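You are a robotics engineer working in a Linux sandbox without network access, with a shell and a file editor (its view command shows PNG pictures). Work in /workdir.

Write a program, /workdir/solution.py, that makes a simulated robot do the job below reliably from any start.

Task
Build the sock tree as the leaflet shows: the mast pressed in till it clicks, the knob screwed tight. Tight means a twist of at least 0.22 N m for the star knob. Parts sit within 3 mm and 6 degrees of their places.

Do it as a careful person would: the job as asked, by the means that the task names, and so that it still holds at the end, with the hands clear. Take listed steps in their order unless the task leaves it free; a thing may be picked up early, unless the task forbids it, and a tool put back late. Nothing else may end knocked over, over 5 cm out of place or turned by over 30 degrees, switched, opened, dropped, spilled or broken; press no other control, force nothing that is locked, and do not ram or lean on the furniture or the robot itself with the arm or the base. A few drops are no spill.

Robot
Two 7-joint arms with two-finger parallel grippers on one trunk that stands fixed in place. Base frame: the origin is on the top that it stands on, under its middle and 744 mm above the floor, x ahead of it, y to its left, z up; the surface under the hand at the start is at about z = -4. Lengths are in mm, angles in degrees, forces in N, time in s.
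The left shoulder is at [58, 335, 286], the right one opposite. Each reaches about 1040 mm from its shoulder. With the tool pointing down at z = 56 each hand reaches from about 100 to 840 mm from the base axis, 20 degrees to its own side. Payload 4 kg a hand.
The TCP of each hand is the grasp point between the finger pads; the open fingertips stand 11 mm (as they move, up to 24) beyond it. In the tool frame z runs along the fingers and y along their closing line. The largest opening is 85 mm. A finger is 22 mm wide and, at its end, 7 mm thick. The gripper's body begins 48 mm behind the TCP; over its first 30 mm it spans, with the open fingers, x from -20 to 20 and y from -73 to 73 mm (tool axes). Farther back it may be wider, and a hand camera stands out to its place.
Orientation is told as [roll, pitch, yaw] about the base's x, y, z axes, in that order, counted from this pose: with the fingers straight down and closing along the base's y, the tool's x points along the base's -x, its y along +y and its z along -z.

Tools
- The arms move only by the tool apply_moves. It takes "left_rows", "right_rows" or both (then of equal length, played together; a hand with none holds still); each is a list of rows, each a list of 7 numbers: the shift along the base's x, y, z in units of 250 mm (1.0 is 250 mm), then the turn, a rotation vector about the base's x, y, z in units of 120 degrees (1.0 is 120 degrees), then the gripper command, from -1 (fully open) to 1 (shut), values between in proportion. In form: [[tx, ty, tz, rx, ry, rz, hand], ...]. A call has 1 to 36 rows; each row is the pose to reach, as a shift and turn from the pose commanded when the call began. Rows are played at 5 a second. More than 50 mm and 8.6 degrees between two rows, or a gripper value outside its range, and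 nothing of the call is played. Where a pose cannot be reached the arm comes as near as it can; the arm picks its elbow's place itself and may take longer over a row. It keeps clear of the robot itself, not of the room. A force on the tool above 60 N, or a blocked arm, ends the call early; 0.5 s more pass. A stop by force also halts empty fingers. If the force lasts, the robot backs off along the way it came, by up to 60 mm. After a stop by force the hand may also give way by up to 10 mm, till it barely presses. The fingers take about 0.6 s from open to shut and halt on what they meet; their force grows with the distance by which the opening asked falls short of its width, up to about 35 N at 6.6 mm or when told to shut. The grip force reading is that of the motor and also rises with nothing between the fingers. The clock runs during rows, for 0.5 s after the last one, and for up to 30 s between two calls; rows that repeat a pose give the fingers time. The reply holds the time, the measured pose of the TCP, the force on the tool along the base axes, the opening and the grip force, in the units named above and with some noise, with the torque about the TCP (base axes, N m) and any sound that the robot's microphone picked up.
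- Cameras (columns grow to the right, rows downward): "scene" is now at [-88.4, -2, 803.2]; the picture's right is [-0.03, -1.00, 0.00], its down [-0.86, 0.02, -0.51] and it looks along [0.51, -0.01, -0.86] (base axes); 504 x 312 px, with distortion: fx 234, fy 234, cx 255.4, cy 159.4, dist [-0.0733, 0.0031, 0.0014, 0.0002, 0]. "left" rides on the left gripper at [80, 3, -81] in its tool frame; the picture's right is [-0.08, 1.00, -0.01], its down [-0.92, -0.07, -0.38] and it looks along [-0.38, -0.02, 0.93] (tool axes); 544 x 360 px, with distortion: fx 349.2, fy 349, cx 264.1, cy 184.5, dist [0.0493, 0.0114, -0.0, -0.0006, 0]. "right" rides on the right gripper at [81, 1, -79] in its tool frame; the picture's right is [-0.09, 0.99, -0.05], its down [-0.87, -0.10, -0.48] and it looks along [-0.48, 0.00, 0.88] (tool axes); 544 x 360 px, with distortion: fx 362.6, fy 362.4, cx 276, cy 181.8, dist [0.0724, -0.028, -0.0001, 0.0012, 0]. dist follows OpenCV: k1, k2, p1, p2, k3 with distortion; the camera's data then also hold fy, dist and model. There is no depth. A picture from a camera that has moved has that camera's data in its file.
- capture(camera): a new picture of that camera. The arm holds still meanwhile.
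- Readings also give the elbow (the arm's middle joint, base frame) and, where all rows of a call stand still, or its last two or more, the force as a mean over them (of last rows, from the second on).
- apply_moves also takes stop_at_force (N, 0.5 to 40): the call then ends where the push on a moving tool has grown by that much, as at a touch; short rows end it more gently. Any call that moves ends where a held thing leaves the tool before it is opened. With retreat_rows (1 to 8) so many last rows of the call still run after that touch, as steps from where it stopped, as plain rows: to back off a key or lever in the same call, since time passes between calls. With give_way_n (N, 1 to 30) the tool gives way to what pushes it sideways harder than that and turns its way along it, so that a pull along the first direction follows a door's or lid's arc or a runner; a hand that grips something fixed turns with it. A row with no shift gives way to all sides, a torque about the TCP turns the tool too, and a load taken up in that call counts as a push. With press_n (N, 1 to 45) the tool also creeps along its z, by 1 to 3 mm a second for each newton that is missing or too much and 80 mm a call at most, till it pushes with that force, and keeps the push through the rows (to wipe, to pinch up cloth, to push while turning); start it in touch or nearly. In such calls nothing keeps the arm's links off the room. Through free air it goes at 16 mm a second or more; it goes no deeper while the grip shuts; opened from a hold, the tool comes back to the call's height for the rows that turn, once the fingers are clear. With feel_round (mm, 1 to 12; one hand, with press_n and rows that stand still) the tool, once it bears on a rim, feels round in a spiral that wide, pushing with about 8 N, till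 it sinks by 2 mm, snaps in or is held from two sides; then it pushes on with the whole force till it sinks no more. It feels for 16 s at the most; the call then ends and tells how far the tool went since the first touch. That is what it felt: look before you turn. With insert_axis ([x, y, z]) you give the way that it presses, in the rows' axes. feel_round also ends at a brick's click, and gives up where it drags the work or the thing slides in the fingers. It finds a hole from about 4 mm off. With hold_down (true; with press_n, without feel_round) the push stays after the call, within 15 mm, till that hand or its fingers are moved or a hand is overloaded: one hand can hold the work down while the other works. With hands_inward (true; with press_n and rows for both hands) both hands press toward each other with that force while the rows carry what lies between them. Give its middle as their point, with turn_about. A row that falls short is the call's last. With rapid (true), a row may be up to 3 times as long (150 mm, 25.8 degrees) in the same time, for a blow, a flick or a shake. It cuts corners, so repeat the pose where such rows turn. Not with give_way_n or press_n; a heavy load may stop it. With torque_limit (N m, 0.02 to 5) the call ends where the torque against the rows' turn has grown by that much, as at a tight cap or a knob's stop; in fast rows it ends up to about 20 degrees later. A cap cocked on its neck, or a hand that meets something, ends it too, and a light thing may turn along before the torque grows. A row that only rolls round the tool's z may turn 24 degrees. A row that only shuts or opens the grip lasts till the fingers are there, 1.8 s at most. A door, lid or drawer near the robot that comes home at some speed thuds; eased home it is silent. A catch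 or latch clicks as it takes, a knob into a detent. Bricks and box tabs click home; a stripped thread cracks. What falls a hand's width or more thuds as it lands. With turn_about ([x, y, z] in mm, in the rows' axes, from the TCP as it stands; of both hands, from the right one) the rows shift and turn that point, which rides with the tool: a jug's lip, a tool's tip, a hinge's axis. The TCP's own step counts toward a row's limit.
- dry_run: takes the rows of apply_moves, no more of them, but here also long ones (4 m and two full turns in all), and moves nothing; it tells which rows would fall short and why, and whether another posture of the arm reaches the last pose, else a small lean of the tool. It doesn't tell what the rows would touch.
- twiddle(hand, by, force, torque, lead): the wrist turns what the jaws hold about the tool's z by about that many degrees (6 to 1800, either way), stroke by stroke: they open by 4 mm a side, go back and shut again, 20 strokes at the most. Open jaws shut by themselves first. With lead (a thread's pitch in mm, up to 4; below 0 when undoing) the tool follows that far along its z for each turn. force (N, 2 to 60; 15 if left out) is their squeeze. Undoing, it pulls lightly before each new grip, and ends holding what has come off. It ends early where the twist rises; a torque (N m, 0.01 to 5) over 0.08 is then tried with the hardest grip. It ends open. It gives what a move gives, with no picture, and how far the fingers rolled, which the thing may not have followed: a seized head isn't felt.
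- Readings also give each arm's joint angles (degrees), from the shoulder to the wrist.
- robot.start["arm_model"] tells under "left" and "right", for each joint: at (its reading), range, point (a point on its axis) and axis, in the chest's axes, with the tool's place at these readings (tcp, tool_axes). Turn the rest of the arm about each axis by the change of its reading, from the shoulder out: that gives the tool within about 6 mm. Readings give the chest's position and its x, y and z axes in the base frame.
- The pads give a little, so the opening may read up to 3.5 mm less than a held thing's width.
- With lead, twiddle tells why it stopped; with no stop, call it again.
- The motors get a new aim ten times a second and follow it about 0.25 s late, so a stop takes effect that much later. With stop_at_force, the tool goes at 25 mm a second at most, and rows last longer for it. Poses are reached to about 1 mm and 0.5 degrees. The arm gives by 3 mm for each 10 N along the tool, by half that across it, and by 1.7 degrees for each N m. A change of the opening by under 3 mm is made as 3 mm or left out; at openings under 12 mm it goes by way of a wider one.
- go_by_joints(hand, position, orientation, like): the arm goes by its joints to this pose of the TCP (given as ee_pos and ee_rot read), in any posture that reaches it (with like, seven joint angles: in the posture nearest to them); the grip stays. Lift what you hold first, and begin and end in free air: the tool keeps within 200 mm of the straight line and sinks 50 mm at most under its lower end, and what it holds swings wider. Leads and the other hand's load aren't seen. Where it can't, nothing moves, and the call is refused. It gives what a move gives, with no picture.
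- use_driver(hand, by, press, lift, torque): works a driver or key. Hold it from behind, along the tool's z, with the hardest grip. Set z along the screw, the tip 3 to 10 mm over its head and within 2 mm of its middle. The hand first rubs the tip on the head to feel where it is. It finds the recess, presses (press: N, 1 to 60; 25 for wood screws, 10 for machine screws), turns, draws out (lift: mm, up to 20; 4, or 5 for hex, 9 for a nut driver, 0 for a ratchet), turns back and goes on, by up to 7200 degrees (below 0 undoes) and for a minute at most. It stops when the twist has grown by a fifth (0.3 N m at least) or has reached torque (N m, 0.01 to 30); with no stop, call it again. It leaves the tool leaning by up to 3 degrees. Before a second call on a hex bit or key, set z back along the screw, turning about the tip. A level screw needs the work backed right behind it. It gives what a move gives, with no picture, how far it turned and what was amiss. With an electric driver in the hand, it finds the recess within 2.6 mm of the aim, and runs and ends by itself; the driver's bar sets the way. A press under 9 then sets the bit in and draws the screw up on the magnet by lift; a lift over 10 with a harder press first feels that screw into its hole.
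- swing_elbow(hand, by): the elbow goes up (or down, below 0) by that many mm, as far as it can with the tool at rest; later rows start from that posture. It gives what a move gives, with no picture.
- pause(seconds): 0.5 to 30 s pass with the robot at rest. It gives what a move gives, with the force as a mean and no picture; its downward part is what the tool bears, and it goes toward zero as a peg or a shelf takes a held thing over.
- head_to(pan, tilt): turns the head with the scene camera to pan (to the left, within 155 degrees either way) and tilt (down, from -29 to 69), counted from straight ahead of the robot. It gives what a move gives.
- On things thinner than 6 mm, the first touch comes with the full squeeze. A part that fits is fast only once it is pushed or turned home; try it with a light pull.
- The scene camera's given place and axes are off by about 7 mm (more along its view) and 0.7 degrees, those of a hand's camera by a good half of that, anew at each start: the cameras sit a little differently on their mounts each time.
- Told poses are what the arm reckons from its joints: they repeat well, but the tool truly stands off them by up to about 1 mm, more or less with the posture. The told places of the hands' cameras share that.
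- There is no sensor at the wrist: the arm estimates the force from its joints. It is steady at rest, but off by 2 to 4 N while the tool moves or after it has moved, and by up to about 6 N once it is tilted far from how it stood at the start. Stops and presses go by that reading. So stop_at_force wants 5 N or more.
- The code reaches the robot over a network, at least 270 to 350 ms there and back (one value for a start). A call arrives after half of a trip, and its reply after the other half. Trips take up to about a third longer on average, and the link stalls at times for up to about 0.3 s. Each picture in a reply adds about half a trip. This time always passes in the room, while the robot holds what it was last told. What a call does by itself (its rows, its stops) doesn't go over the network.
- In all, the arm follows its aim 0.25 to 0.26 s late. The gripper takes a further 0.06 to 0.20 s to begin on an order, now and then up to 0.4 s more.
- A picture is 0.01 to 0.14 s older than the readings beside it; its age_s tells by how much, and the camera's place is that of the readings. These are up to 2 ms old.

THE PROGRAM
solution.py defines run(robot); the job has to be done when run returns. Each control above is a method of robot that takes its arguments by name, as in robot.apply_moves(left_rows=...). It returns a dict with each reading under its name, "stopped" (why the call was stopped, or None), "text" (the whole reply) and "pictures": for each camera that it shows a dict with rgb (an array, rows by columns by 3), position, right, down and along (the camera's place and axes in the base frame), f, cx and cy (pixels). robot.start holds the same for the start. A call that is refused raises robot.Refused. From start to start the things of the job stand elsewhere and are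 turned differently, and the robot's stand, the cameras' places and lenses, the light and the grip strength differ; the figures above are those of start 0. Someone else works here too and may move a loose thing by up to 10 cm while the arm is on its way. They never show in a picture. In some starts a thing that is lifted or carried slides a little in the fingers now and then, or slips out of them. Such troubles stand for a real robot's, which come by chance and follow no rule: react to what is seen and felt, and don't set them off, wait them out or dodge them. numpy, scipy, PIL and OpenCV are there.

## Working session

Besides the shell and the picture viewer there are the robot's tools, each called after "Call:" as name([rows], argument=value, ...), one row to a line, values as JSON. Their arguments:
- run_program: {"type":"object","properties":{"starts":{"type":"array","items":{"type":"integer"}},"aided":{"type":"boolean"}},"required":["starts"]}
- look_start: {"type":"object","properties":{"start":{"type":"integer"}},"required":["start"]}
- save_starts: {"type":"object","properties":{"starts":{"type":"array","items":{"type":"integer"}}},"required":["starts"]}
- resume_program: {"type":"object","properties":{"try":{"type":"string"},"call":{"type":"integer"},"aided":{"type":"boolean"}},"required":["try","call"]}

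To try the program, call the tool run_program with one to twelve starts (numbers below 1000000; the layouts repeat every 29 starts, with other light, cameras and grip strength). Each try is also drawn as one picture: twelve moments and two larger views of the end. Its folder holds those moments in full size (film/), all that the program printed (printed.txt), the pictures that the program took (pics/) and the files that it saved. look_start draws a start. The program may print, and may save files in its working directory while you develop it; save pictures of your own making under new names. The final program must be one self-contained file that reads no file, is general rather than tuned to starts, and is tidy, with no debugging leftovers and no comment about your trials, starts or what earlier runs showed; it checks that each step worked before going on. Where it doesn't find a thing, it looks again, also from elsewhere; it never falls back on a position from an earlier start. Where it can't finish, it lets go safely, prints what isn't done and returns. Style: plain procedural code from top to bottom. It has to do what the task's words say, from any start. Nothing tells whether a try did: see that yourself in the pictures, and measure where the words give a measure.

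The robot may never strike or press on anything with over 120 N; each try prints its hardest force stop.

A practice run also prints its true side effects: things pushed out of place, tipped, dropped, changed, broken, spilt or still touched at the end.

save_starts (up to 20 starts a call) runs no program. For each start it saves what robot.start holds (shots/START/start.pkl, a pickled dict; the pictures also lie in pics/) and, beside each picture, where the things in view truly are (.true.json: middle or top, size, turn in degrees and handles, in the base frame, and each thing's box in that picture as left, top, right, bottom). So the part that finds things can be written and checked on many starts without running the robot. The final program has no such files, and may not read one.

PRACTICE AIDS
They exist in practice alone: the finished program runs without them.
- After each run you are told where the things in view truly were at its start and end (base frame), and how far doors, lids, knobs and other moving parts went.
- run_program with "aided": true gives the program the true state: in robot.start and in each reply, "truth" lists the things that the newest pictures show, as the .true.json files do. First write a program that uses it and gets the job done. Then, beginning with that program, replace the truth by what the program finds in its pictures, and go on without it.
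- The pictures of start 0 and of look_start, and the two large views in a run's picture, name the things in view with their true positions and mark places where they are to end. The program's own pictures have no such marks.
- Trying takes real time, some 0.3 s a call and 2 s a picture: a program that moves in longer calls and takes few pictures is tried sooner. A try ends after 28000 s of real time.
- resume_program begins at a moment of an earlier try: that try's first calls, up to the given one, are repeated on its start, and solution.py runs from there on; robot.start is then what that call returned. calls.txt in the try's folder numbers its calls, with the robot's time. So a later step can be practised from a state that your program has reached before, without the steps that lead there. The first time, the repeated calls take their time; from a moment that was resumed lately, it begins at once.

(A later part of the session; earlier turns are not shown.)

```bash
cd /workdir && cat src/d_move.py dev_tail.py st.sh lg.sh
```

```text
# ---------------------------------------------------------------- the robot's own shape and reach

def fingertip(opening):
    """How far the fingertips stand beyond the TCP."""
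    return np.sqrt(57.0 ** 2 - (opening / 2 - 6) ** 2) - 32.8


def finger_boxes(opening):
    tip, inner, boxes = fingertip(opening), opening / 2, []
    for s in (1, -1):
        boxes += [box((-11, 11), (s * inner, s * (inner + 7)), (tip - 38, tip)),
                  box((-9, 9), (s * (inner + 7), s * (inner + 13)), (tip - 38, tip - 6)),
                  box((-18, 18), (s * (inner + 1), s * (inner + 32)), (tip - 58, tip - 37)),
                  beam((0, s * (inner + 25), tip - 46), (0, s * (60 + inner / 6), -72 - inner / 2), 20, 8)]
    return np.array(boxes)


@functools.lru_cache(1000)
def hand_boxes(opening):
    """Fingers, palm, body, camera, wrist collar and wrist, in the tool frame."""
    return np.array([*finger_boxes(opening),
                     box((-20, 20), (-42, 42), (-85, -47)), box((-58, 40), (-42, 42), (-145, -80)),
                     box((60, 102), (-22, 22), (-122, -76)), box((0, 80), (-48, 48), (-172, -144)),
                     box((-42, 42), (-42, 42), (-260, -145)), box((-55, 55), (-55, 55), (-355, -260))])


def joint_frames(hand, joints):
    """The tool's pose, and each joint's axis and point, at these joint angles."""
    model = RIG["arm_model"][hand]
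    chain = pose(RIG["chest position"])
    axes, points = np.zeros((7, 3)), np.zeros((7, 3))
    for i, (axis, point, by) in enumerate(zip(model["axis"], model["point"], joints - model["at"])):
        axes[i], points[i] = chain[:3, :3] @ axis, carry(chain, point)
        step = pose(turn=np.multiply(axis, by))
        step[:3, 3] = point - step[:3, :3] @ point
        chain = chain @ step
    tool = pose(model["tcp"])
    tool[:3, :3] = np.transpose(model["tool_axes"])
    return chain @ tool, axes, points


def link_boxes(axes, points):
    return [beam(points[1], points[3], 62, 52, axes[3]), beam(points[3], points[5], 55, 45, axes[3])]


def shoulder(hand):
    return np.array([60.0, 330.0 * SIDE[hand], 286.0])


def elbow_up(hand, tools):
    """Where elbow and wrist are, from the shoulder, at these tool poses with the elbow up."""
    span = tools[..., :3, 3] - 310 * tools[..., :3, 2] - shoulder(hand)
    lead = np.minimum((421 ** 2 - 314 ** 2 + norm(span) ** 2) / (2 * norm(span)), 420)[..., None]
    return lead * unit(span) + np.sqrt(421 ** 2 - lead ** 2) * unit(across(Z, unit(span))), span


def strain(hand, tools):
    """How awkward tool poses are with the elbow up: 0 is easy, 100 or more is out of reach."""
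    z, x = tools[..., :3, 2], tools[..., :3, 0]
    upper, span = elbow_up(hand, tools)
    far, fore = norm(span), unit(span - upper)
    bend = angle(fore, z)
    twist = angle(across(z, fore), -across(upper, fore))
    roll = angle(x, across(fore, z))
    shares = np.array([(far - 670) / 57, (320 - far) / 60, (bend - 98) / 15, (45 - bend) / 23,
                       (twist - 80) / 45, (roll - 130) / 36, (170 - dot(upper, unit(span * (1, 1, 0)))) / 120])
    return (np.clip(shares, 0, 1) ** 2).sum(0) + 100.0 * (shares.max(0) > 1)


def follow(hand, path, joints):
    """Follows a path with the least joint motion, as the arm does.

    Gives the last joint angles and the links' boxes on the way, or None where the arm cannot follow.
    """
    low, high = np.transpose(RIG["arm_model"][hand]["range"])
    low, high = np.minimum(low + 3, joints - 0.5), np.maximum(high - 3, joints + 0.5)
    tool, axes, points = joint_frames(hand, joints)
    links = []
    for goal in path:
        before = joints
        for _ in range(2):
            turn = cv2.Rodrigues(goal[:3, :3] @ tool[:3, :3].T)[0].ravel()
            miss = np.concatenate([goal[:3, 3] - tool[:3, 3], 200 * turn])
            slope = np.vstack([np.cross(axes, tool[:3, 3] - points).T, 200 * axes.T])
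            joints = joints + np.degrees(slope.T @ np.linalg.solve(slope @ slope.T + 9 * np.eye(6), miss))
            tool, axes, points = joint_frames(hand, joints)
        if (norm(goal[:3, 3] - tool[:3, 3]) > 2 or np.abs(joints - before).max() > 30
                or (joints < low).any() or (joints > high).any()):
            return None
        links.append(link_boxes(axes, points))
    return joints, np.array(links)


# ---------------------------------------------------------------- moving

def call(control, **arguments):
    reply = getattr(RIG["robot"], control)(**arguments)
    RIG.update(reply)
    HEARD.append(str(reply.get("heard")))
    return reply


def tool_pose(hand):
    result = pose(RIG[hand + "_ee_pos"])
    result[:3, :3] = Rotation.from_euler("xyz", RIG[hand + "_ee_rot"], degrees=True).as_matrix()
    return result @ DOWN


def joints_of(hand):
    return np.array(RIG[hand + "_joint angles"], float)


def opening_of(hand):
    return float(np.clip(RIG[hand + "_opening"], 0, WIDE))


def row(hand, shift=(0, 0, 0), turn=(0, 0, 0)):
    return [*map(float, np.divide(shift, 250)), *map(float, np.divide(turn, 120)), 1 - 2 * JAWS[hand] / WIDE]


def play(hand, rows, **options):
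    return call("apply_moves", **{hand + "_rows": rows}, **options)


def set_jaws(hand, opening):
    JAWS[hand] = float(np.clip(opening, 0, WIDE))
    play(hand, [row(hand)])


def lean_and_yaw(tool):
    """A tool pose as six numbers: its place, its lean from straight down and its yaw."""
    lean = unit(np.cross(-Z, tool[:3, 2])) * angle(-Z, tool[:3, 2])
    level = pose(turn=-lean) @ tool @ DOWN
    return np.array([*tool[:3, 3], *lean[:2], np.degrees(np.arctan2(level[1, 0], level[0, 0]))])


def tool_from(six):
    return pose(six[:3], (six[3], six[4], 0)) @ pose(turn=Z * six[5]) @ DOWN


def through(stations, step):
    """The tool poses, one for each row, on straight legs between stations of six numbers each."""
    path = []
    for a, b in zip(stations, stations[1:]):
        samples = [tool_from(a + (b - a) * share) for share in (0, 0.01, 0.5, 0.51, 0.99, 1)]
        turn = 100 * max(norm(turn_between(samples[k], samples[k + 1])) for k in (0, 2, 4))
        count = int(np.ceil(max(norm(b[:3] - a[:3]) / step, turn / 8.2)))
        path += [tool_from(a + (b - a) * k / count) for k in range(1, count + 1)]
    return path or [tool_from(stations[-1])]


def line(start, goal, step):
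    a, b = lean_and_yaw(start), lean_and_yaw(goal)
    b[5] = a[5] + (b[5] - a[5] + 180) % 360 - 180
    return through([a, b], step)


def drive(hand, path, **options):
    """Plays a path; tells whether it ran to its end."""
    start = tool_pose(hand)
    for first in range(0, len(path), 36):
        part = path[first:first + 36]
        rows = [row(hand, goal[:3, 3] - start[:3, 3], turn_between(start, goal)) for goal in part]
        if play(hand, rows, **options)["stopped"]:
            return False
        start = part[-1]
    return True


def slide(hand, goal, step=25.0, **options):
    """A short straight move that comes to rest."""
    return drive(hand, line(tool_pose(hand), goal, step) + [goal], **options)


def load_boxes(hand):
    """The hand and what it holds, in the tool frame."""
    boxes = hand_boxes(opening_of(hand))
    if hand in HELD:
        boxes = np.concatenate([boxes, HELD[hand]["seat"] @ shape(HELD[hand]["name"])["boxes"]])
    return boxes


def room_boxes(without=()):
    """What stands fixed and the parts that no hand holds."""
    held = [hold["name"] for hold in HELD.values()]
    parts = [at @ shape(name)["boxes"] for name, at in PLACE.items() if name not in (*without, *held)]
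    return np.concatenate([*SITE["fixed"].values(), *parts])


def arm_boxes(hand):
    return np.concatenate([tool_pose(hand) @ load_boxes(hand), link_boxes(*joint_frames(hand, joints_of(hand))[1:])])


def obstacles(hand):
    return np.concatenate([room_boxes(), arm_boxes(OTHER[hand])])


def within_reach(hand, six):
    """The station drawn toward the shoulder, or off it, at the same height till the wrist gets there."""
    span = carry(tool_from(six), -310 * Z) - shoulder(hand)
    level = norm(span[:2])
    nearest = np.interp(span[2], (150, 300, 400), (300, 390, 410))
    wanted = np.clip(level, nearest, np.sqrt(max(705 ** 2 - span[2] ** 2, nearest ** 2)))
    return six + np.r_[span[:2] * (wanted / level - 1), np.zeros(4)]


def ways(hand, start, goal):
    """Lists of stations from start to goal, the low and direct ones first."""
    a, b = lean_and_yaw(start), lean_and_yaw(goal)
    short = (b[5] - a[5] + 180) % 360 - 180
    top = max(a[2], b[2])
    heights = [top] + [height for height in (110, 170, 240, 310, 380) if height > top + 20]
    ends = [np.r_[b[:5], a[5] + turn] for turn in (short, short - np.copysign(360, short))]

    def raised(height, *stations):
        return [within_reach(hand, np.r_[six[:2], height, six[3:]]) for six in stations]

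    def drawn_back(six):
        back = carry(tool_from(six), -Z * random.uniform(30, 180))
        return within_reach(hand, np.r_[back, six[3:]] + random.normal(0, (30, 30, 0, 6, 6, 10)))

    for b in ends:
        yield [a, b]
        for height in heights:
            yield [a, *raised(height, a, b), b]
    came = TRAIL.get(hand, [a])[::-1]
    came = [six + np.r_[np.zeros(5), 360 * np.round((a[5] - came[0][5]) / 360)] for six in came]
    for count, b in itertools.product(range(2, len(came) + 1), ends):
        yield [a, *came[1:count], *raised(max(came[count - 1][2], b[2]), b), b]
    random = np.random.default_rng(0)
    for trial in range(80):
        b, height = ends[trial % 2], random.choice(heights)
        middle = (a + b) / 2 * [1, 1, 0, 0.3, 0.3, 1] + random.normal(0, (100, 100, 0, 10, 10, 30))
        if trial % 4 < 2:
            yield [a, *raised(height, a, middle, b), b]
        else:
            yield [a, drawn_back(a), *raised(height, middle), drawn_back(b), b]


def route(hand, goal, onward=None):
    """The stations of a clear way to the goal, from which the arm can go straight on to a further pose, or None."""
    start, load, others = tool_pose(hand), load_boxes(hand), obstacles(hand)
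    first, last = gaps(np.array([start @ load, goal @ load]), others)
    tail = [] if onward is None else line(goal, onward, 30)
    for stations in ways(hand, start, goal) if last >= 2 else ():
        fine = np.array(through(stations, 15))
        needed = np.minimum(first + 0.15 * norm(fine[:, :3, 3] - start[:3, 3]),
                            last + 0.15 * norm(fine[:, :3, 3] - goal[:3, 3]))
        if (gaps(fine[:, None] @ load, others, 20.0) < np.minimum(needed - 0.2 * np.abs(needed) - 1.5, 16)).any():
            continue
        followed = follow(hand, through(stations, 40) + tail, joints_of(hand))
        if followed and gaps(followed[1][:, 1:], others).min() > min(8, gaps(followed[1][:1, 1:], others)[0] - 3):
            return stations
    return None


def go_along(hand, stations):
    """Goes along a route; tells whether the hand came to its end."""
    TRAIL[hand], goal = stations, tool_from(stations[-1])
    drive(hand, through(stations, 32 if hand in HELD else 45) + [goal])
    here = tool_pose(hand)
    return norm(here[:3, 3] - goal[:3, 3]) < 5 and norm(turn_between(here, goal)) < 3


def lift_elbow(hand):
    """Brings the elbow up again when it has drifted to one side; tells whether it did."""
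    span = unit(carry(tool_pose(hand), -310 * Z) - shoulder(hand))
    if angle(across(RIG[hand + "_elbow"] - shoulder(hand), span), across(Z, span)) < 20:
        return False
    try:
        call("swing_elbow", hand=hand, by=200)
    except RIG["robot"].Refused:
        return False
    return True


def travel(hand, goal, onward=None):
    """Goes to the goal through free air, by way of an easy pose if need be; tells whether it got there."""
    if gaps((goal @ load_boxes(hand))[None], obstacles(hand))[0] < 2:
        return False
    stations = route(hand, goal, onward)
    if stations is None and lift_elbow(hand):
        stations = route(hand, goal, onward)
    for out, turn in itertools.product((200, 400), (0, 40, -40)) if stations is None else ():
        easy = tool_from([500, out * SIDE[hand], 340, 0, 0, lean_and_yaw(goal)[5] + turn])
        if norm(easy - tool_pose(hand)).max() < 10:
            break
        detour = route(hand, easy) if strain(hand, easy) < 1 else None
        if detour and go_along(hand, detour):
            lift_elbow(hand)
            stations = route(hand, goal, onward)
            break
    return stations is not None and go_along(hand, stations)


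def park(hand):
    """Takes an empty hand up and out to its own side."""
    goals = [tool_from([x, y * SIDE[hand], z, 0, 0, 170 * SIDE[hand]])
             for z in (330, 380) for x, y in ((470, 480), (500, 380), (360, 620))]
    goals = [goal for goal in goals if gaps((goal @ hand_boxes(WIDE))[None], room_boxes())[0] > 20]
    if all(norm(tool_pose(hand)[:3, 3] - goal[:3, 3]) > 10 for goal in goals) and any(travel(hand, goal) for goal in goals):
        lift_elbow(hand)



# ================= dev harness
import pickle as _pk, time as _tm, zlib as _zl, base64 as _b64, traceback as _tb
np.set_printoptions(suppress=True,precision=1,linewidth=200)
_LOG=open('log.txt','w'); _N={'call':0,'view':0,'depth':0}
def log(*a):
    print(f"[{_N['call']} t{RIG.get('t',0):.0f}]"+' '*_N['depth'],*a,file=_LOG,flush=True)
def _f(a):
    if isinstance(a,np.ndarray) and a.shape==(4,4): return f"<{a[:3,3].round(1)} z{(a[:3,2]*100).round().astype(int)} x{(a[:3,0]*100).round().astype(int)}>"
    if isinstance(a,np.ndarray): return str(a) if a.size<8 else f'arr{a.shape}'
    if isinstance(a,dict): return f"view{a.get('n')}" if 'rgb' in a else '{..}'
    if isinstance(a,(list,tuple)): return '['+', '.join(map(_f,a))+']' if len(a)<7 else f'list{len(a)}'
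    if isinstance(a,(float,np.floating)): return f'{a:.2f}'
    return str(a)
class _Robot:
    def __init__(s,r): s.r=r; s.start=r.start; s.Refused=r.Refused
    def __getattr__(s,n):
        def f(**k):
            _N['call']+=1
            try: r=getattr(s.r,n)(**k)
            except s.r.Refused as e: log('REFUSED',n,e); raise
            o={a:b for a,b in k.items() if 'rows' not in a}
            if n!='capture' and (o or r.get('stopped') or 'sound' in r.get('text','').lower()):
                hs=[h for h in HANDS if h+'_rows' in k or k.get('hand')==h]
                extra={a:b for a,b in r.items() if a not in s.start and a!='truth' and 'allow a turn' not in a and 'stopped in' not in a and 'so far' not in a}
                log('>',n,o,'STOP:',r.get('stopped'),extra or '',*[(r[h+'_ee_pos'],'F',r[h+'_wrist_force'],'M',r[h+'_moment'],'w',r[h+'_opening']) for h in hs])
                if n=='twiddle' or 'feel_round' in k: log('  ',[l for l in r['text'].split('\n') if not l.startswith(('left_','right_','chest','head','t:'))])
            if 'truth' in r: _N['truth']=r['truth']
            return r
        return f
_snap=snap
def snap(camera):
    v=_snap(camera); _N['view']+=1; v['n']=_N['view']
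    d={k:x for k,x in v.items() if k!='image'}; d['rgb']=cv2.imencode('.png',v['rgb'])[1]
    _pk.dump(dict(view=d,state=_state(),truth=_N.get('truth')),open(f"v{v['n']:03d}.pkl",'wb')); return v
def _state():
    return dict(LENS={h:dict(l,rgb=np.zeros(l['rgb'].shape[:2]+(0,))) for h,l in LENS.items()},TOLD=TOLD,MOUNT=MOUNT,JAWS=JAWS,HELD=HELD,SITE=SITE,PLACE=PLACE,BUILT=BUILT,HEARD=HEARD,TRAIL=TRAIL,
                RIG={k:v for k,v in RIG.items() if k not in('robot','pictures','truth','text')},_N={k:v for k,v in _N.items() if k in('call','view')})
def checkpoint(tag):
    _pk.dump(_state(),open(f"state_{_N['call']}.pkl",'wb')); log('CHECKPOINT',tag,_N['call'])
def _wrap(name,mark=False):
    if name not in globals(): return
    fn=globals()[name]
    def g(*a,**k):
        if mark: checkpoint(name)
        pos=_LOG.tell(); head=name+'('+', '.join([_f(x) for x in a]+[f'{n}={_f(x)}' for n,x in k.items()])+')'
        if name not in _QUIET: log(head); _N['depth']+=1
        t0=_tm.process_time()
        try: r=fn(*a,**k)
        except Trouble as e:
            if not getattr(e,'seen',0): e.seen=1; log('TROUBLE',e); checkpoint('trouble')
            raise
        finally:
            if name not in _QUIET: _N['depth']-=1
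        dt=_tm.process_time()-t0
        if name=='travel':
            if not r: log('TRAVEL FAILED',head,joints_of(a[0]),RIG['stopped']); checkpoint('travel')
        elif name in _QUIET: log(head,'->',_f(r),f'{dt:.0f}s' if dt>3 else '')
        elif r is not None: log('->',_f(r))
        return r
    globals()[name]=g
_QUIET='travel detect rough_foot fit_leaflet calibrate look see_held see_tree unmoved astray'.split()
for _n in _QUIET+'search update_places locate grasp lower let_go look_on check_built'.split(): _wrap(_n)
for _n in 'survey build hand_over put_down insert press_mast screw_knob check_tree'.split(): _wrap(_n,True)
def tr(n):
    return [(t['centre'],t['yaw'],t.get('tilt')) for t in _N.get('truth') or [] if n in t['name']]
_see_held=see_held
def see_held(hand,views):
    s0=HELD[hand]['seat']; r=_see_held(hand,views); s1=HELD[hand]['seat']; n=HELD[hand]['name']; c=centre(n,tool_pose(hand)@s1)
    log('   seat d',carry(s1,HELD[hand]['spot'])-carry(s0,HELD[hand]['spot']),turn_between(s0,s1),'c',c,min(tr(kind(n)),key=lambda t:norm(t[0]-c),default='')); return r
_see_tree=see_tree
def see_tree(names,near,*a):
    f0=PLACE['foot']; r=_see_tree(names,near,*a); log('   tree d',carry(PLACE['foot']@inv(f0),near)-near,turn_between(f0,PLACE['foot'])[2:]); return r
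_pick=pick
def pick(name,options):
    log('options',len(options),[(_f(o[0]),o[1],_f(o[2]['spot']),_f(o[2]['fitting'])) for o in options[:3]]); checkpoint('pick'); return _pick(name,options)
_set_jaws=set_jaws
def set_jaws(hand,opening):
    _set_jaws(hand,opening)
    if opening==0: log('shut',opening_of(hand),RIG[hand+'_grip_force'],RIG[hand+'_wrist_force'])
_run=globals().get('run')
def run(robot):
    robot=_Robot(robot); t0=_tm.time()
    if _RESUME:
        st=_pk.loads(_zl.decompress(_b64.b64decode(_RESUME)))
        for k,v in st.items(): (globals()[k].extend if k in('BUILT','HEARD') else globals()[k].update)(v)
        RIG['robot']=robot
        globals()['wake']=lambda r:None; globals()['survey']=lambda:None
    try: globals().get('experiment',_run)(robot)
    except Exception: log(_tb.format_exc()); checkpoint('crash'); print(_tb.format_exc()[-120:])
    checkpoint('end'); print(f"calls {_N['call']} views {_N['view']} cpu {_tm.process_time():.0f} t {RIG['t']}")
#!/bin/bash
# st.sh runprefix : digest of each run
for d in /workdir/runs/$1_*; do echo "== $(basename $d) $(tail -2 $d/printed.txt | tr '\n' ' ') travelfail $(grep -c 'TRAVEL FAILED' $d/log.txt) handover $(grep -c ' hand_over(' $d/log.txt) putdown $(grep -c ' put_down(' $d/log.txt) feel $(grep -c "'feel_round" $d/log.txt)"
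grep "TROUBLE\|REFUSED\|Error" $d/log.txt | grep -v swing_elbow | cut -c1-170 | uniq -f2 | head -${2:-8}; grep -o "'heard': '[^']*'" $d/log.txt | tr '\n' ' '; grep -o "\['fingers rolled.*" $d/log.txt | sed "s/\['fingers rolled: //; s/', 'strokes: [0-9]*'//; s/, 'stopped: the twist at the wrist rose to the torque asked for'/T/" | tr '\n' ' '; echo; done
#!/bin/bash
# lg.sh run from-pattern [width]
sed -n "/$2/,\$p" /workdir/runs/$1/log.txt | grep -v "CHECKP\|swing_elbow\| look(\|update_places\|^  File\|^    " | sed 's/; the commanded pose[^{(]*/ /; s/stopped in row/row/; s/the force on the tool changed by as much as was asked/touch/; s/np.float64//g' | cut -c1-${3:-230}
```

```bash
cd /workdir && cat src/f_look.py src/e_find.py
```

```text
# ---------------------------------------------------------------- looking

PARTS = ("mast", "hub", *ARMS, "disc", "knob")
SIGHTS = [-Z] + [unit(heading(side) * slope - Z) for slope in (0.27, 0.53, 0.84) for side in range(0, 360, 45)]


def view_from(hand, tool):
    """The view that a hand would have, without its picture."""
    return dict(LENS[hand], camera=hand, tool=tool, eye=tool @ MOUNT[hand], own=hands_in_view(hand, tool))


def blocked(view, boxes):
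    """The view, with more boxes counted among what hides things from it."""
    return dict(view, own=np.concatenate([view["own"], boxes]))


def aimed(hand, target, distance, sight, yaw):
    """The tool pose at which the hand's camera has the target a little above its picture's middle."""
    return frame(target - distance * sight, sight, heading(yaw)) @ pose(turn=X * -4) @ inv(MOUNT[hand])


def look(hands, points, distance, sights=SIGHTS):
    """Takes a picture of these points with whichever hand sees them best; None where neither can."""
    target = (points.min(0) + points.max(0)) / 2
    tree = tree_boxes()
    tree = tree[gaps(tree[:, None], np.array([pose(point) for point in points])) > 4] if BUILT else tree
    options = []
    for hand in hands:
        here, load, room = tool_pose(hand), load_boxes(hand), room_boxes()
        if OTHER[hand] in HELD:
            room = np.concatenate([room, *(pose(Z * by) @ arm_boxes(OTHER[hand]) for by in (-70, 0, 40))])
        tools = np.array([aimed(hand, target, distance, sight, yaw) for sight in sights for yaw in range(0, 360, 30)])
        costs = strain(hand, tools) + angle((tools @ MOUNT[hand])[:, :3, 2], -Z) / 40
        costs += [norm(turn_between(here, tool)) / 200 + norm(tool[:3, 3] - here[:3, 3]) / 1000 for tool in tools]
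        for k in np.nonzero((costs < 100) & (gaps(tools[:, None] @ load, room) > 12))[0]:
            hidden = 1 - in_sight(blocked(view_from(hand, tools[k]), tree), points).mean()
            options += [(costs[k] + 12 * hidden, hand, tools[k])] if hidden < 0.7 else []
    for _, hand, tool in sorted(options, key=lambda option: option[0])[:10]:
        if OTHER[hand] not in HELD:
            park(OTHER[hand])
        if travel(hand, tool):
            return snap(hand)
    return None


def look_twice(hands, points, distance, length=None):
    """Two pictures by one hand from well apart, measured across the length of a long part."""
    first = look(hands, points, distance)
    if first is None:
        return []
    sight = unit(points.mean(0) - first["eye"][:3, 3])
    length = np.zeros(3) if length is None else length
    others = [other for other in SIGHTS if angle(across(other, length), across(sight, length)) > 23]
    second = look([first["camera"]], points, distance, others) or look(hands, points, distance, others)
    return [first, second] if second else [first]


def tree_boxes():
    return np.concatenate([np.zeros((0, 4, 4)), *(PLACE[name] @ shape(name)["boxes"] for name in BUILT)])


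def loose(sort):
    """The parts of one kind that are neither in the tree nor in a hand."""
    held = [hold["name"] for hold in HELD.values()]
    return [name for name in PARTS if kind(name) == sort and name not in (*BUILT, *held)]


def update_places(sort, views):
    """Notes where the views show loose parts of one kind, and forgets those that are gone from their places."""
    found = [at for rating, at in detect(sort, views) if rating > LEAST_RATING[sort]]
    taken = [at for name, at in PLACE.items() if name in BUILT and kind(name) == sort]
    found = [at for at in found if not any(same_spot(sort, at, other) for other in taken)][:len(loose(sort))]
    for name in loose(sort):
        if name in PLACE:
            same = [k for k, at in enumerate(found) if same_spot(sort, at, PLACE[name])]
            if same:
                at = found.pop(same[0])
                PLACE[name] = at if len(showing(sort, at, views)) > 1 else PLACE[name]
            elif showing(sort, PLACE[name], views, 0.9) or (found and sort != "arm"):
                del PLACE[name]
    PLACE.update(zip([name for name in loose(sort) if name not in PLACE], found))


def patch(spot, half):
    return np.array([spot + (x, y, 0) for x in (-half, 0, half) for y in (-half, 0, half)])


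def search(sort, near=None):
    """Looks over the table, first round a given spot, till no loose part of this kind is missing."""
    spots = list(carry(SITE["board"], list(itertools.product(range(-480, 481, 160), (-190, -65, 65, 190), [0]))))
    near = SITE.pop("lost at", carry(SITE["board"], X * (240 if sort == "arm" else -240))) if near is None else near
    spots = [np.r_[near[:2], SITE["level"]]] + sorted(spots, key=lambda spot: norm(spot - near))
    for spot in spots:
        if all(name in PLACE for name in loose(sort)):
            return
        view = look(HANDS, patch(spot, 70), 360)
        if view:
            update_places(sort, [view])


def find_board():
    """Finds the board with the head's camera, turning the head where it must."""
    for pan, tilt in ((0, 57), (0, 45), (25, 52), (-25, 52), (0, 68)):
        call("head_to", pan=pan, tilt=tilt)
        board = rough_board(snap("scene"))
        if board is not None:
            return board
    raise Trouble("the board is not to be seen")


def views_round_foot(hand):
    """Close views of the foot with the hand turned four different ways."""
    target, views = carry(PLACE["foot"], 22 * Z), []
    away = np.degrees(np.arctan2(*(target - shoulder(hand))[1::-1]))
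    park(OTHER[hand])
    for yaw, lean, side in ((70, 30, 70), (180, 30, 0), (290, 30, -70), (240, 5, 180)):
        for distance, share in ((240, 1), (270, 0.5), (330, 0)):
            tool = tool_from([0, 0, 0, *heading(away + side - 90)[:2] * lean * share, away + yaw])
            if travel(hand, shifted(tool, target - carry(tool @ MOUNT[hand] @ pose(turn=X * 4), distance * Z))):
                views.append(snap(hand))
                break
    return views


def survey():
    """Finds the board, the leaflet, the foot and the loose parts, and measures how the cameras sit."""
    fixed = SITE["fixed"]
    fixed["robot"] = [box((-52, 52), (-52, 52), (0, 25)), box((-60, 47), (-30, 30), (0, 135)), box((-120, 5), (-45, 45), (0, 900)),
                      *(box((5, 115), (275 * side, 385 * side), (0, 200)) for side in (1, -1))]
    fixed["table"] = [box((-2000, 2000), (-2000, 2000), (-200, 282))]
    for hand in HANDS:
        park(hand)
    SITE["board"] = find_board()
    fixed["beyond"] = [SITE["board"] @ box((660 * end, 2000 * end), (-1000, 1000), (0, 400)) for end in (1, -1)]
    wide = []
    for hand in HANDS:
        end = SIDE[hand] * (1 if SITE["board"][1, 0] > 0 else -1)
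        for u, v in ((100, -90), (100, 90), (330, 90), (330, -90)):
            points = patch(carry(SITE["board"], (u * end, v, 0)), 60)
            wide += filter(None, [look([hand], points, 440) or look(HANDS, points, 440)])
    need({view["camera"] for view in wide} == set(HANDS), "the hands' cameras cannot be brought over the board")
    balance_colours(wide)
    foot, score = rough_foot(wide)
    need(score > 0.2, "the foot is not to be seen")
    PLACE["foot"], SITE["level"] = foot, foot[2, 3]
    fit_board(wide)
    fit_leaflet(wide)
    fixed["table"] = [box((-2000, 2000), (-2000, 2000), (-200, SITE["level"] + 55))]
    close = [view for hand in reversed(HANDS) for view in views_round_foot(hand)]
    foot, score = calibrate(close + wide, foot)
    need(score > 0.3, "the foot cannot be made out well")
    PLACE["foot"], SITE["level"] = foot, foot[2, 3]
    fixed["table"] = [box((-2000, 2000), (-2000, 2000), (-200, SITE["level"] - BOARD_THICK))]
    BUILT.append("foot")
    balance_colours(close + wide)
    fit_board(wide)
    fit_leaflet(wide)
    for sort in LEAST_RATING:
        update_places(sort, wide)
    for sort in LEAST_RATING:
        search(sort)


# ---------------------------------------------------------------- finding things in pictures

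LEAST_RATING = {"mast": 0.4, "hub": 0.4, "arm": 0.28, "disc": 0.38, "knob": 0.3}


def edge_map(views, height, cell):
    """The pictures' edges laid onto a level plane: its grid, and each edge's strength and doubled direction."""
    seen = np.concatenate([at_height(view, square(0.5, x=0.5, y=0.5) * view["rgb"].shape[1::-1], height) for view in views])
    low, high = np.maximum(seen.min(0)[:2], (-150, -800)), np.minimum(seen.max(0)[:2], (1100, 800))
    x, y = np.meshgrid(*(np.arange(a, max(b, a + 100), cell) for a, b in zip(low, high)))
    grid = np.stack([x, y, np.full_like(x, height)], -1)
    total, count = np.zeros(x.shape, complex), np.zeros(x.shape)
    for view in views:
        pixels = project(view, grid)
        flat = np.log(sample(cv2.GaussianBlur(view["image"], (0, 0), 0.7), pixels) + 0.15)
        flat = 2 * flat - 1.4 * flat.mean(-1, keepdims=True)
        slope = cv2.Sobel(flat, -1, 1, 0) / 8 + 1j * cv2.Sobel(flat, -1, 0, 1) / 8
        doubled = (slope ** 2).sum(-1)
        total += in_picture(view, pixels) * doubled / (np.abs(doubled) + 0.04 ** 2)
        count += in_picture(view, pixels)
    field = total / np.maximum(count, 1)
    return grid, np.dstack([field.real, field.imag]).astype(np.float32)


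def outline_places(views, height, outline, yaws, cell, most):
    """The level poses at which an outline best lies on the pictures' edges."""
    grid, field = edge_map(views, height, cell)
    field = cv2.GaussianBlur(field, (0, 0), 0.8)
    corners = (outline[:, 0] + 1j * outline[:, 1]) / cell
    sides = [(a, b - a, int(abs(b - a)) + 1) for a, b in zip(corners, np.roll(corners, -1))]
    points = np.concatenate([a + side * (np.arange(count) + 0.5) / count for a, side, count in sides])
    normals = np.concatenate([np.full(count, 1j * side / abs(side)) for _, side, count in sides])
    half = int(np.abs(points).max()) + 2
    field = np.pad(field, ((half, half), (half, half), (0, 0)))
    scores = []
    for spin in np.exp(1j * np.radians(yaws)):
        spots, doubled = np.round(points * spin) + half * (1 + 1j), (normals * spin) ** 2
        pattern = np.zeros((2 * half + 1, 2 * half + 1, 2), np.float32)
        np.add.at(pattern, (spots.imag.astype(int), spots.real.astype(int)), np.c_[doubled.real, doubled.imag])
        scores.append(cv2.matchTemplate(field, pattern, cv2.TM_CCORR) / len(points))
    best, yaw = np.max(scores, 0), np.array(yaws)[np.argmax(scores, 0)]
    peaks = (best == cv2.dilate(best, np.ones((11, 11)))) & (best > 0.12)
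    return [pose(grid[peaks][k], Z * yaw[peaks][k]) for k in np.argsort(-best[peaks])[:most]]


def blobs(view, colour, height, least, most):
    """The middle pixels of the patches of a colour whose area, at that height, is within these bounds."""
    mask = (likeness(cv2.GaussianBlur(view["image"], (0, 0), 0.7), colour) > 0.35).astype(np.uint8)
    _, _, stats, middles = cv2.connectedComponentsWithStats(mask)
    depth = dot(at_height(view, middles[1:], height) - view["eye"][:3, 3], view["eye"][:3, 2])
    area = stats[1:, cv2.CC_STAT_AREA] * (depth / view["f"]) ** 2
    return middles[1:][(area > least) & (area < most) & (depth < 650)]


def guesses(name, view):
    """Lists of poses in which the part may lie, one list for each spot that looks like it."""
    scale, level = SITE["scale"], SITE["level"]
    over, sideways = pose(turn=X * 180), pose(turn=X * 90)

    def lying(spot, turns):
        return [pose(spot, Z * yaw) @ tipped @ pose(-middle(name)) for tipped, yaws in turns for yaw in yaws]

    if name == "hub":
        spots = at_height(view, blobs(view, "teal", level + 15, 700, 7000), level + 12)
        return [lying(spot, [(pose(), range(0, 90, 18)), (sideways, range(0, 180, 20))]) for spot in spots]
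    if name == "knob":
        spots = at_height(view, blobs(view, "red", level + 12, 300, 1800), level + 11)
        return [lying(spot, [(pose(), (0, 20, 40)), (over, (0, 20, 40)), (sideways, range(0, 360, 30))]) for spot in spots]
    if name == "disc":
        spots = outline_places([view], level + 4, ring(26.4 * scale), [0], 2.0, 4)
        return [lying(spot[:3, 3] + 4 * Z, [(pose(), [0]), (over, [0])]) for spot in spots]
    if name == "mast":
        spots = outline_places([view], level + 18, oblong(84, 11) * scale, range(0, 180, 3), 2.5, 4)
        return [[spot @ pose(turn=Y * turn) @ pose(-Z * (84 * scale + off)) for turn in (90, -90) for off in (-10, 0, 10, 20)]
                for spot in spots]
    found = []
    for pegs in itertools.permutations(blobs(view, "teal", level + 15, 6, 260)[:24], 2):
        poses = []
        for roll, heights in ((90, (3, 3)), (-90, (3, 3)), (0, (39, 39)), (0, (26, 18)), (0, (14, 18))):
            inner, outer = (at_height(view, peg, level + height) for peg, height in zip(pegs, heights))
            if abs(norm(outer - inner) / (scale * (PEGS[1] - PEGS[0])) - 1) < 0.15:
                along = unit(outer - inner)
                poses.append(frame((inner + outer) / 2, across(Z, along), along) @ pose(turn=X * roll)
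                             @ pose(-scale * np.array([np.mean(PEGS), 0, 18.5])))
        found += [poses] if poses else []
    return found


def plausible(name, at):
    """From 0 to 1, whether a part could lie like this: near the board, not sunk into it and not high over it."""
    u, v, height = carry(inv(SITE["board"]) @ at, shape(name)["points"]).T
    ground = np.select([np.abs(v) > 175, (np.abs(u) > 335) | (np.abs(v) > 142)], [-45, -BOARD_THICK])
    sunk = np.max(ground - height)
    amiss = max(sunk - 3, height.min() - 25, 0)
    return (abs(u.mean()) < 620 and abs(v.mean()) < 380) / (1 + (amiss / 11) ** 2)


def same_spot(name, a, b):
    """Whether two poses can only be two readings of one part."""
    pegs = np.outer(PEGS, X) + 18 * Z
    if kind(name) == "arm" and norm((carry(a, pegs)[:, None] - carry(b, pegs))[..., :2]).min(1).max() < 15:
        return True
    boxes = shape(name)["boxes"]
    return gaps((a @ boxes[:1])[None], b @ boxes[:1])[0] < -5


def showing(name, at, views, share=0.5):
    """The views that show most of a part, the nearest first."""
    points = carry(at, shape(name)["points"][::7])
    return sorted((view for view in views if in_sight(view, points).mean() > share),
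                  key=lambda view: norm(view["eye"][:3, 3] - points.mean(0)))


def rated_fit(name, at, views):
    """Fits a loose part. Its rating drops where the pose is unlikely or a piece of it is out of sight."""
    form = shape(name)
    at, score = fit(form, at, views, (4, 3, 2, 2))
    seen = np.any([in_sight(view, carry(at, form["points"])) for view in views], 0)
    least = min(seen[form["piece"] == piece].mean() for piece in set(form["piece"]))
    return score * plausible(name, at) * (0.7 + 0.3 * least), at


def best_of(items):
    return max(items, key=lambda item: item[0], default=(0, None))


def polish(name, at, views):
    """Fits a part anew from tilts all round its pose, as it may lie propped on an edge."""
    best = rated_fit(name, at, views)
    for _ in range(2):
        at = best[1]
        pivot = frame(centre(name, at), Z, at[:3, 2] + X / 99 if name == "mast" else at[:3, 0] + X / 99)
        pitch = 6 if kind(name) in ("arm", "mast") else 13
        tilts = [pivot @ pose(turn=(a, b, 0)) @ inv(pivot) for a in (-13, 0, 13) for b in (-pitch, 0, pitch)]
        best = best_of([best] + [rated_fit(name, tilt @ at, views) for tilt in tilts])
    return best


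def detect(name, views):
    """Where such a part lies in the views: (rating, pose), the best first."""
    form, found = shape(name), []
    for view in views:
        for poses in guesses(name, view):
            poses = [at for at in poses if plausible(name, at) > 0.15 and in_sight(view, centre(name, at)[None])[0]]
            tried = sorted((fit(form, at, [view], (6, 4, 2), (5, 5, 3, 3, 3, 8)) for at in poses), key=lambda t: -t[1])
            for at, first in tried[:3]:
                used = showing(name, at, views)[:4]
                if first > max(0.25, tried[0][1] - 0.1) and used:
                    ray = unit(centre(name, at) - view["eye"][:3, 3])
                    at = max((shifted(at, ray * by) for by in (0, -5, 5, -10, 10, -16, 16)),
                             key=lambda at: support([match_edges(form, at, v, 2) for v in used]))
                    found.append(rated_fit(name, at, used))
    distinct = []
    for score, at in sorted(found, key=lambda item: -item[0]):
        if score > 0.2 and showing(name, at, views) and not any(same_spot(name, at, kept) for _, kept in distinct):
            distinct.append(polish(name, at, showing(name, at, views)[:4]))
    return sorted(distinct, key=lambda item: -item[0])


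def rough_board(view):
    """The board's pose in a picture of the head's camera: a grey oblong with wood all round, or None."""
    rim, outward = (shape("board")[key][shape("board")["piece"] == 0] for key in ("points", "faces"))
    rated = []
    for at in outline_places([view], 0, oblong(355, 153), range(0, 180, 2), 10.0, 12):
        inside, outside = (np.log(sample(view["image"], project(view, carry(at, rim + outward * by))) + 0.05) for by in (-26, 22))
        warmer = (outside - inside) @ (1, 0, -1)
        rated.append((np.mean(warmer > 0.12), at))
    score, at = max(rated, key=lambda item: item[0], default=(0, None))
    return at if score > 0.55 else None


def balance_colours(views):
    """Sets each camera's gains so that the board comes out as (1, 1, 1)."""
    points = carry(SITE["board"], list(itertools.product(range(-320, 321, 10), range(-120, 121, 10), [0])))
    for camera in {view["camera"] for view in views}:
        greys = [sample(v["rgb"], project(v, points[in_sight(v, points)])) for v in views if v["camera"] == camera]
        SITE["gain"][camera] = 1 / np.median(np.concatenate(greys), 0)
    for view in views:
        develop(view)


def fit_board(views):
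    """Fits the board with its rack and notes it as a fixed thing."""
    spread = (15, 15, 0.02, 0.01, 0.01, 3, 3, 3)
    starts = [SITE["board"] @ pose((0, 0, SITE["level"] - SITE["board"][2, 3]), Z * turn) for turn in (0, 180)]
    at, _ = max((fit(shape("board"), at, views, (20, 12, 6, 3, 2), spread, pivot=at) for at in starts), key=lambda t: t[1])
    SITE["board"] = frame(at[:3, 3], Z, at[:3, 0])
    SITE["fixed"]["board"] = at @ shape("board")["boxes"]


def fit_leaflet(views):
    """Finds the leaflet, which leans back beside the board, and notes it as a fixed thing. Gives its rating."""
    form = shape("leaflet")

    def rated(at, score):
        """A fit counts as far as it has paper inside its rim and wood outside, and more behind the foot."""
        inside, outside = (carry(at, form["points"] + by * form["faces"]) for by in (-10, 10))
        borne = [in_sight(view, outside) * likeness(sample(view["image"], project(view, inside)), "white")
                 * likeness(sample(view["image"], project(view, outside)), "wood") for view in views]
        sides = carry(inv(SITE["board"]), [at[:3, 3], PLACE["foot"][:3, 3]])[:, 1]
        return score * np.max(borne, 0).mean() * (1 if sides.prod() > 0 else 0.6), at

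    SITE["screens"], tried = np.zeros((0, 4, 4)), []
    for turn, u, v in itertools.product((0, 180), range(-160, 161, 40), (195, 225, 260)):
        stand = SITE["board"] @ pose(turn=Z * turn) @ pose((u, v, -BOARD_THICK))
        tried.append(rated(*fit(form, stand @ pose(turn=X * 62), views, (20, 12, 5), (40, 40, 0.1, 0.1, 0.02, 8), stand)))
    tried.sort(key=lambda item: -item[0])
    score, at = best_of(rated(*fit(form, at, views, (10, 6, 3, 2), (9, 9, 1, 0.3, 0.3, 3))) for _, at in tried[:6])
    SITE["screens"] = np.array([at @ box((-214, 214), (-2, 302), (-8, 2))])
    SITE["fixed"]["leaflet"] = [SITE["screens"][0], at @ box((-235, 235), (110, 325), (-20, 14)),
                                frame(at[:3, 3], Z, at[:3, 0]) @ box((-235, 235), (125, 215), (0, 240))]
    return score


def rough_foot(views):
    """The foot's pose, with a first idea of the kit's scale, or None."""
    tried = []
    for scale in (0.92, 0.97, 1.02, 1.07):
        form = make_shape(KIT["foot"], scale, 3.0)
        for spot in outline_places(views, SITE["level"] + 10, ring(74.4 * scale), [0], 3.0, 2):
            for yaw in (0, 22, 45, 67):
                at = spot @ pose(-10 * Z, Z * yaw)
                tried.append((*fit(form, at, views, (8, 5, 3), (8, 8, 8, 0.01, 0.01, 15)), scale))
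    at, score, SITE["scale"] = max(tried, key=lambda t: t[1], default=(None, 0, 1.0))
    return at, score
```

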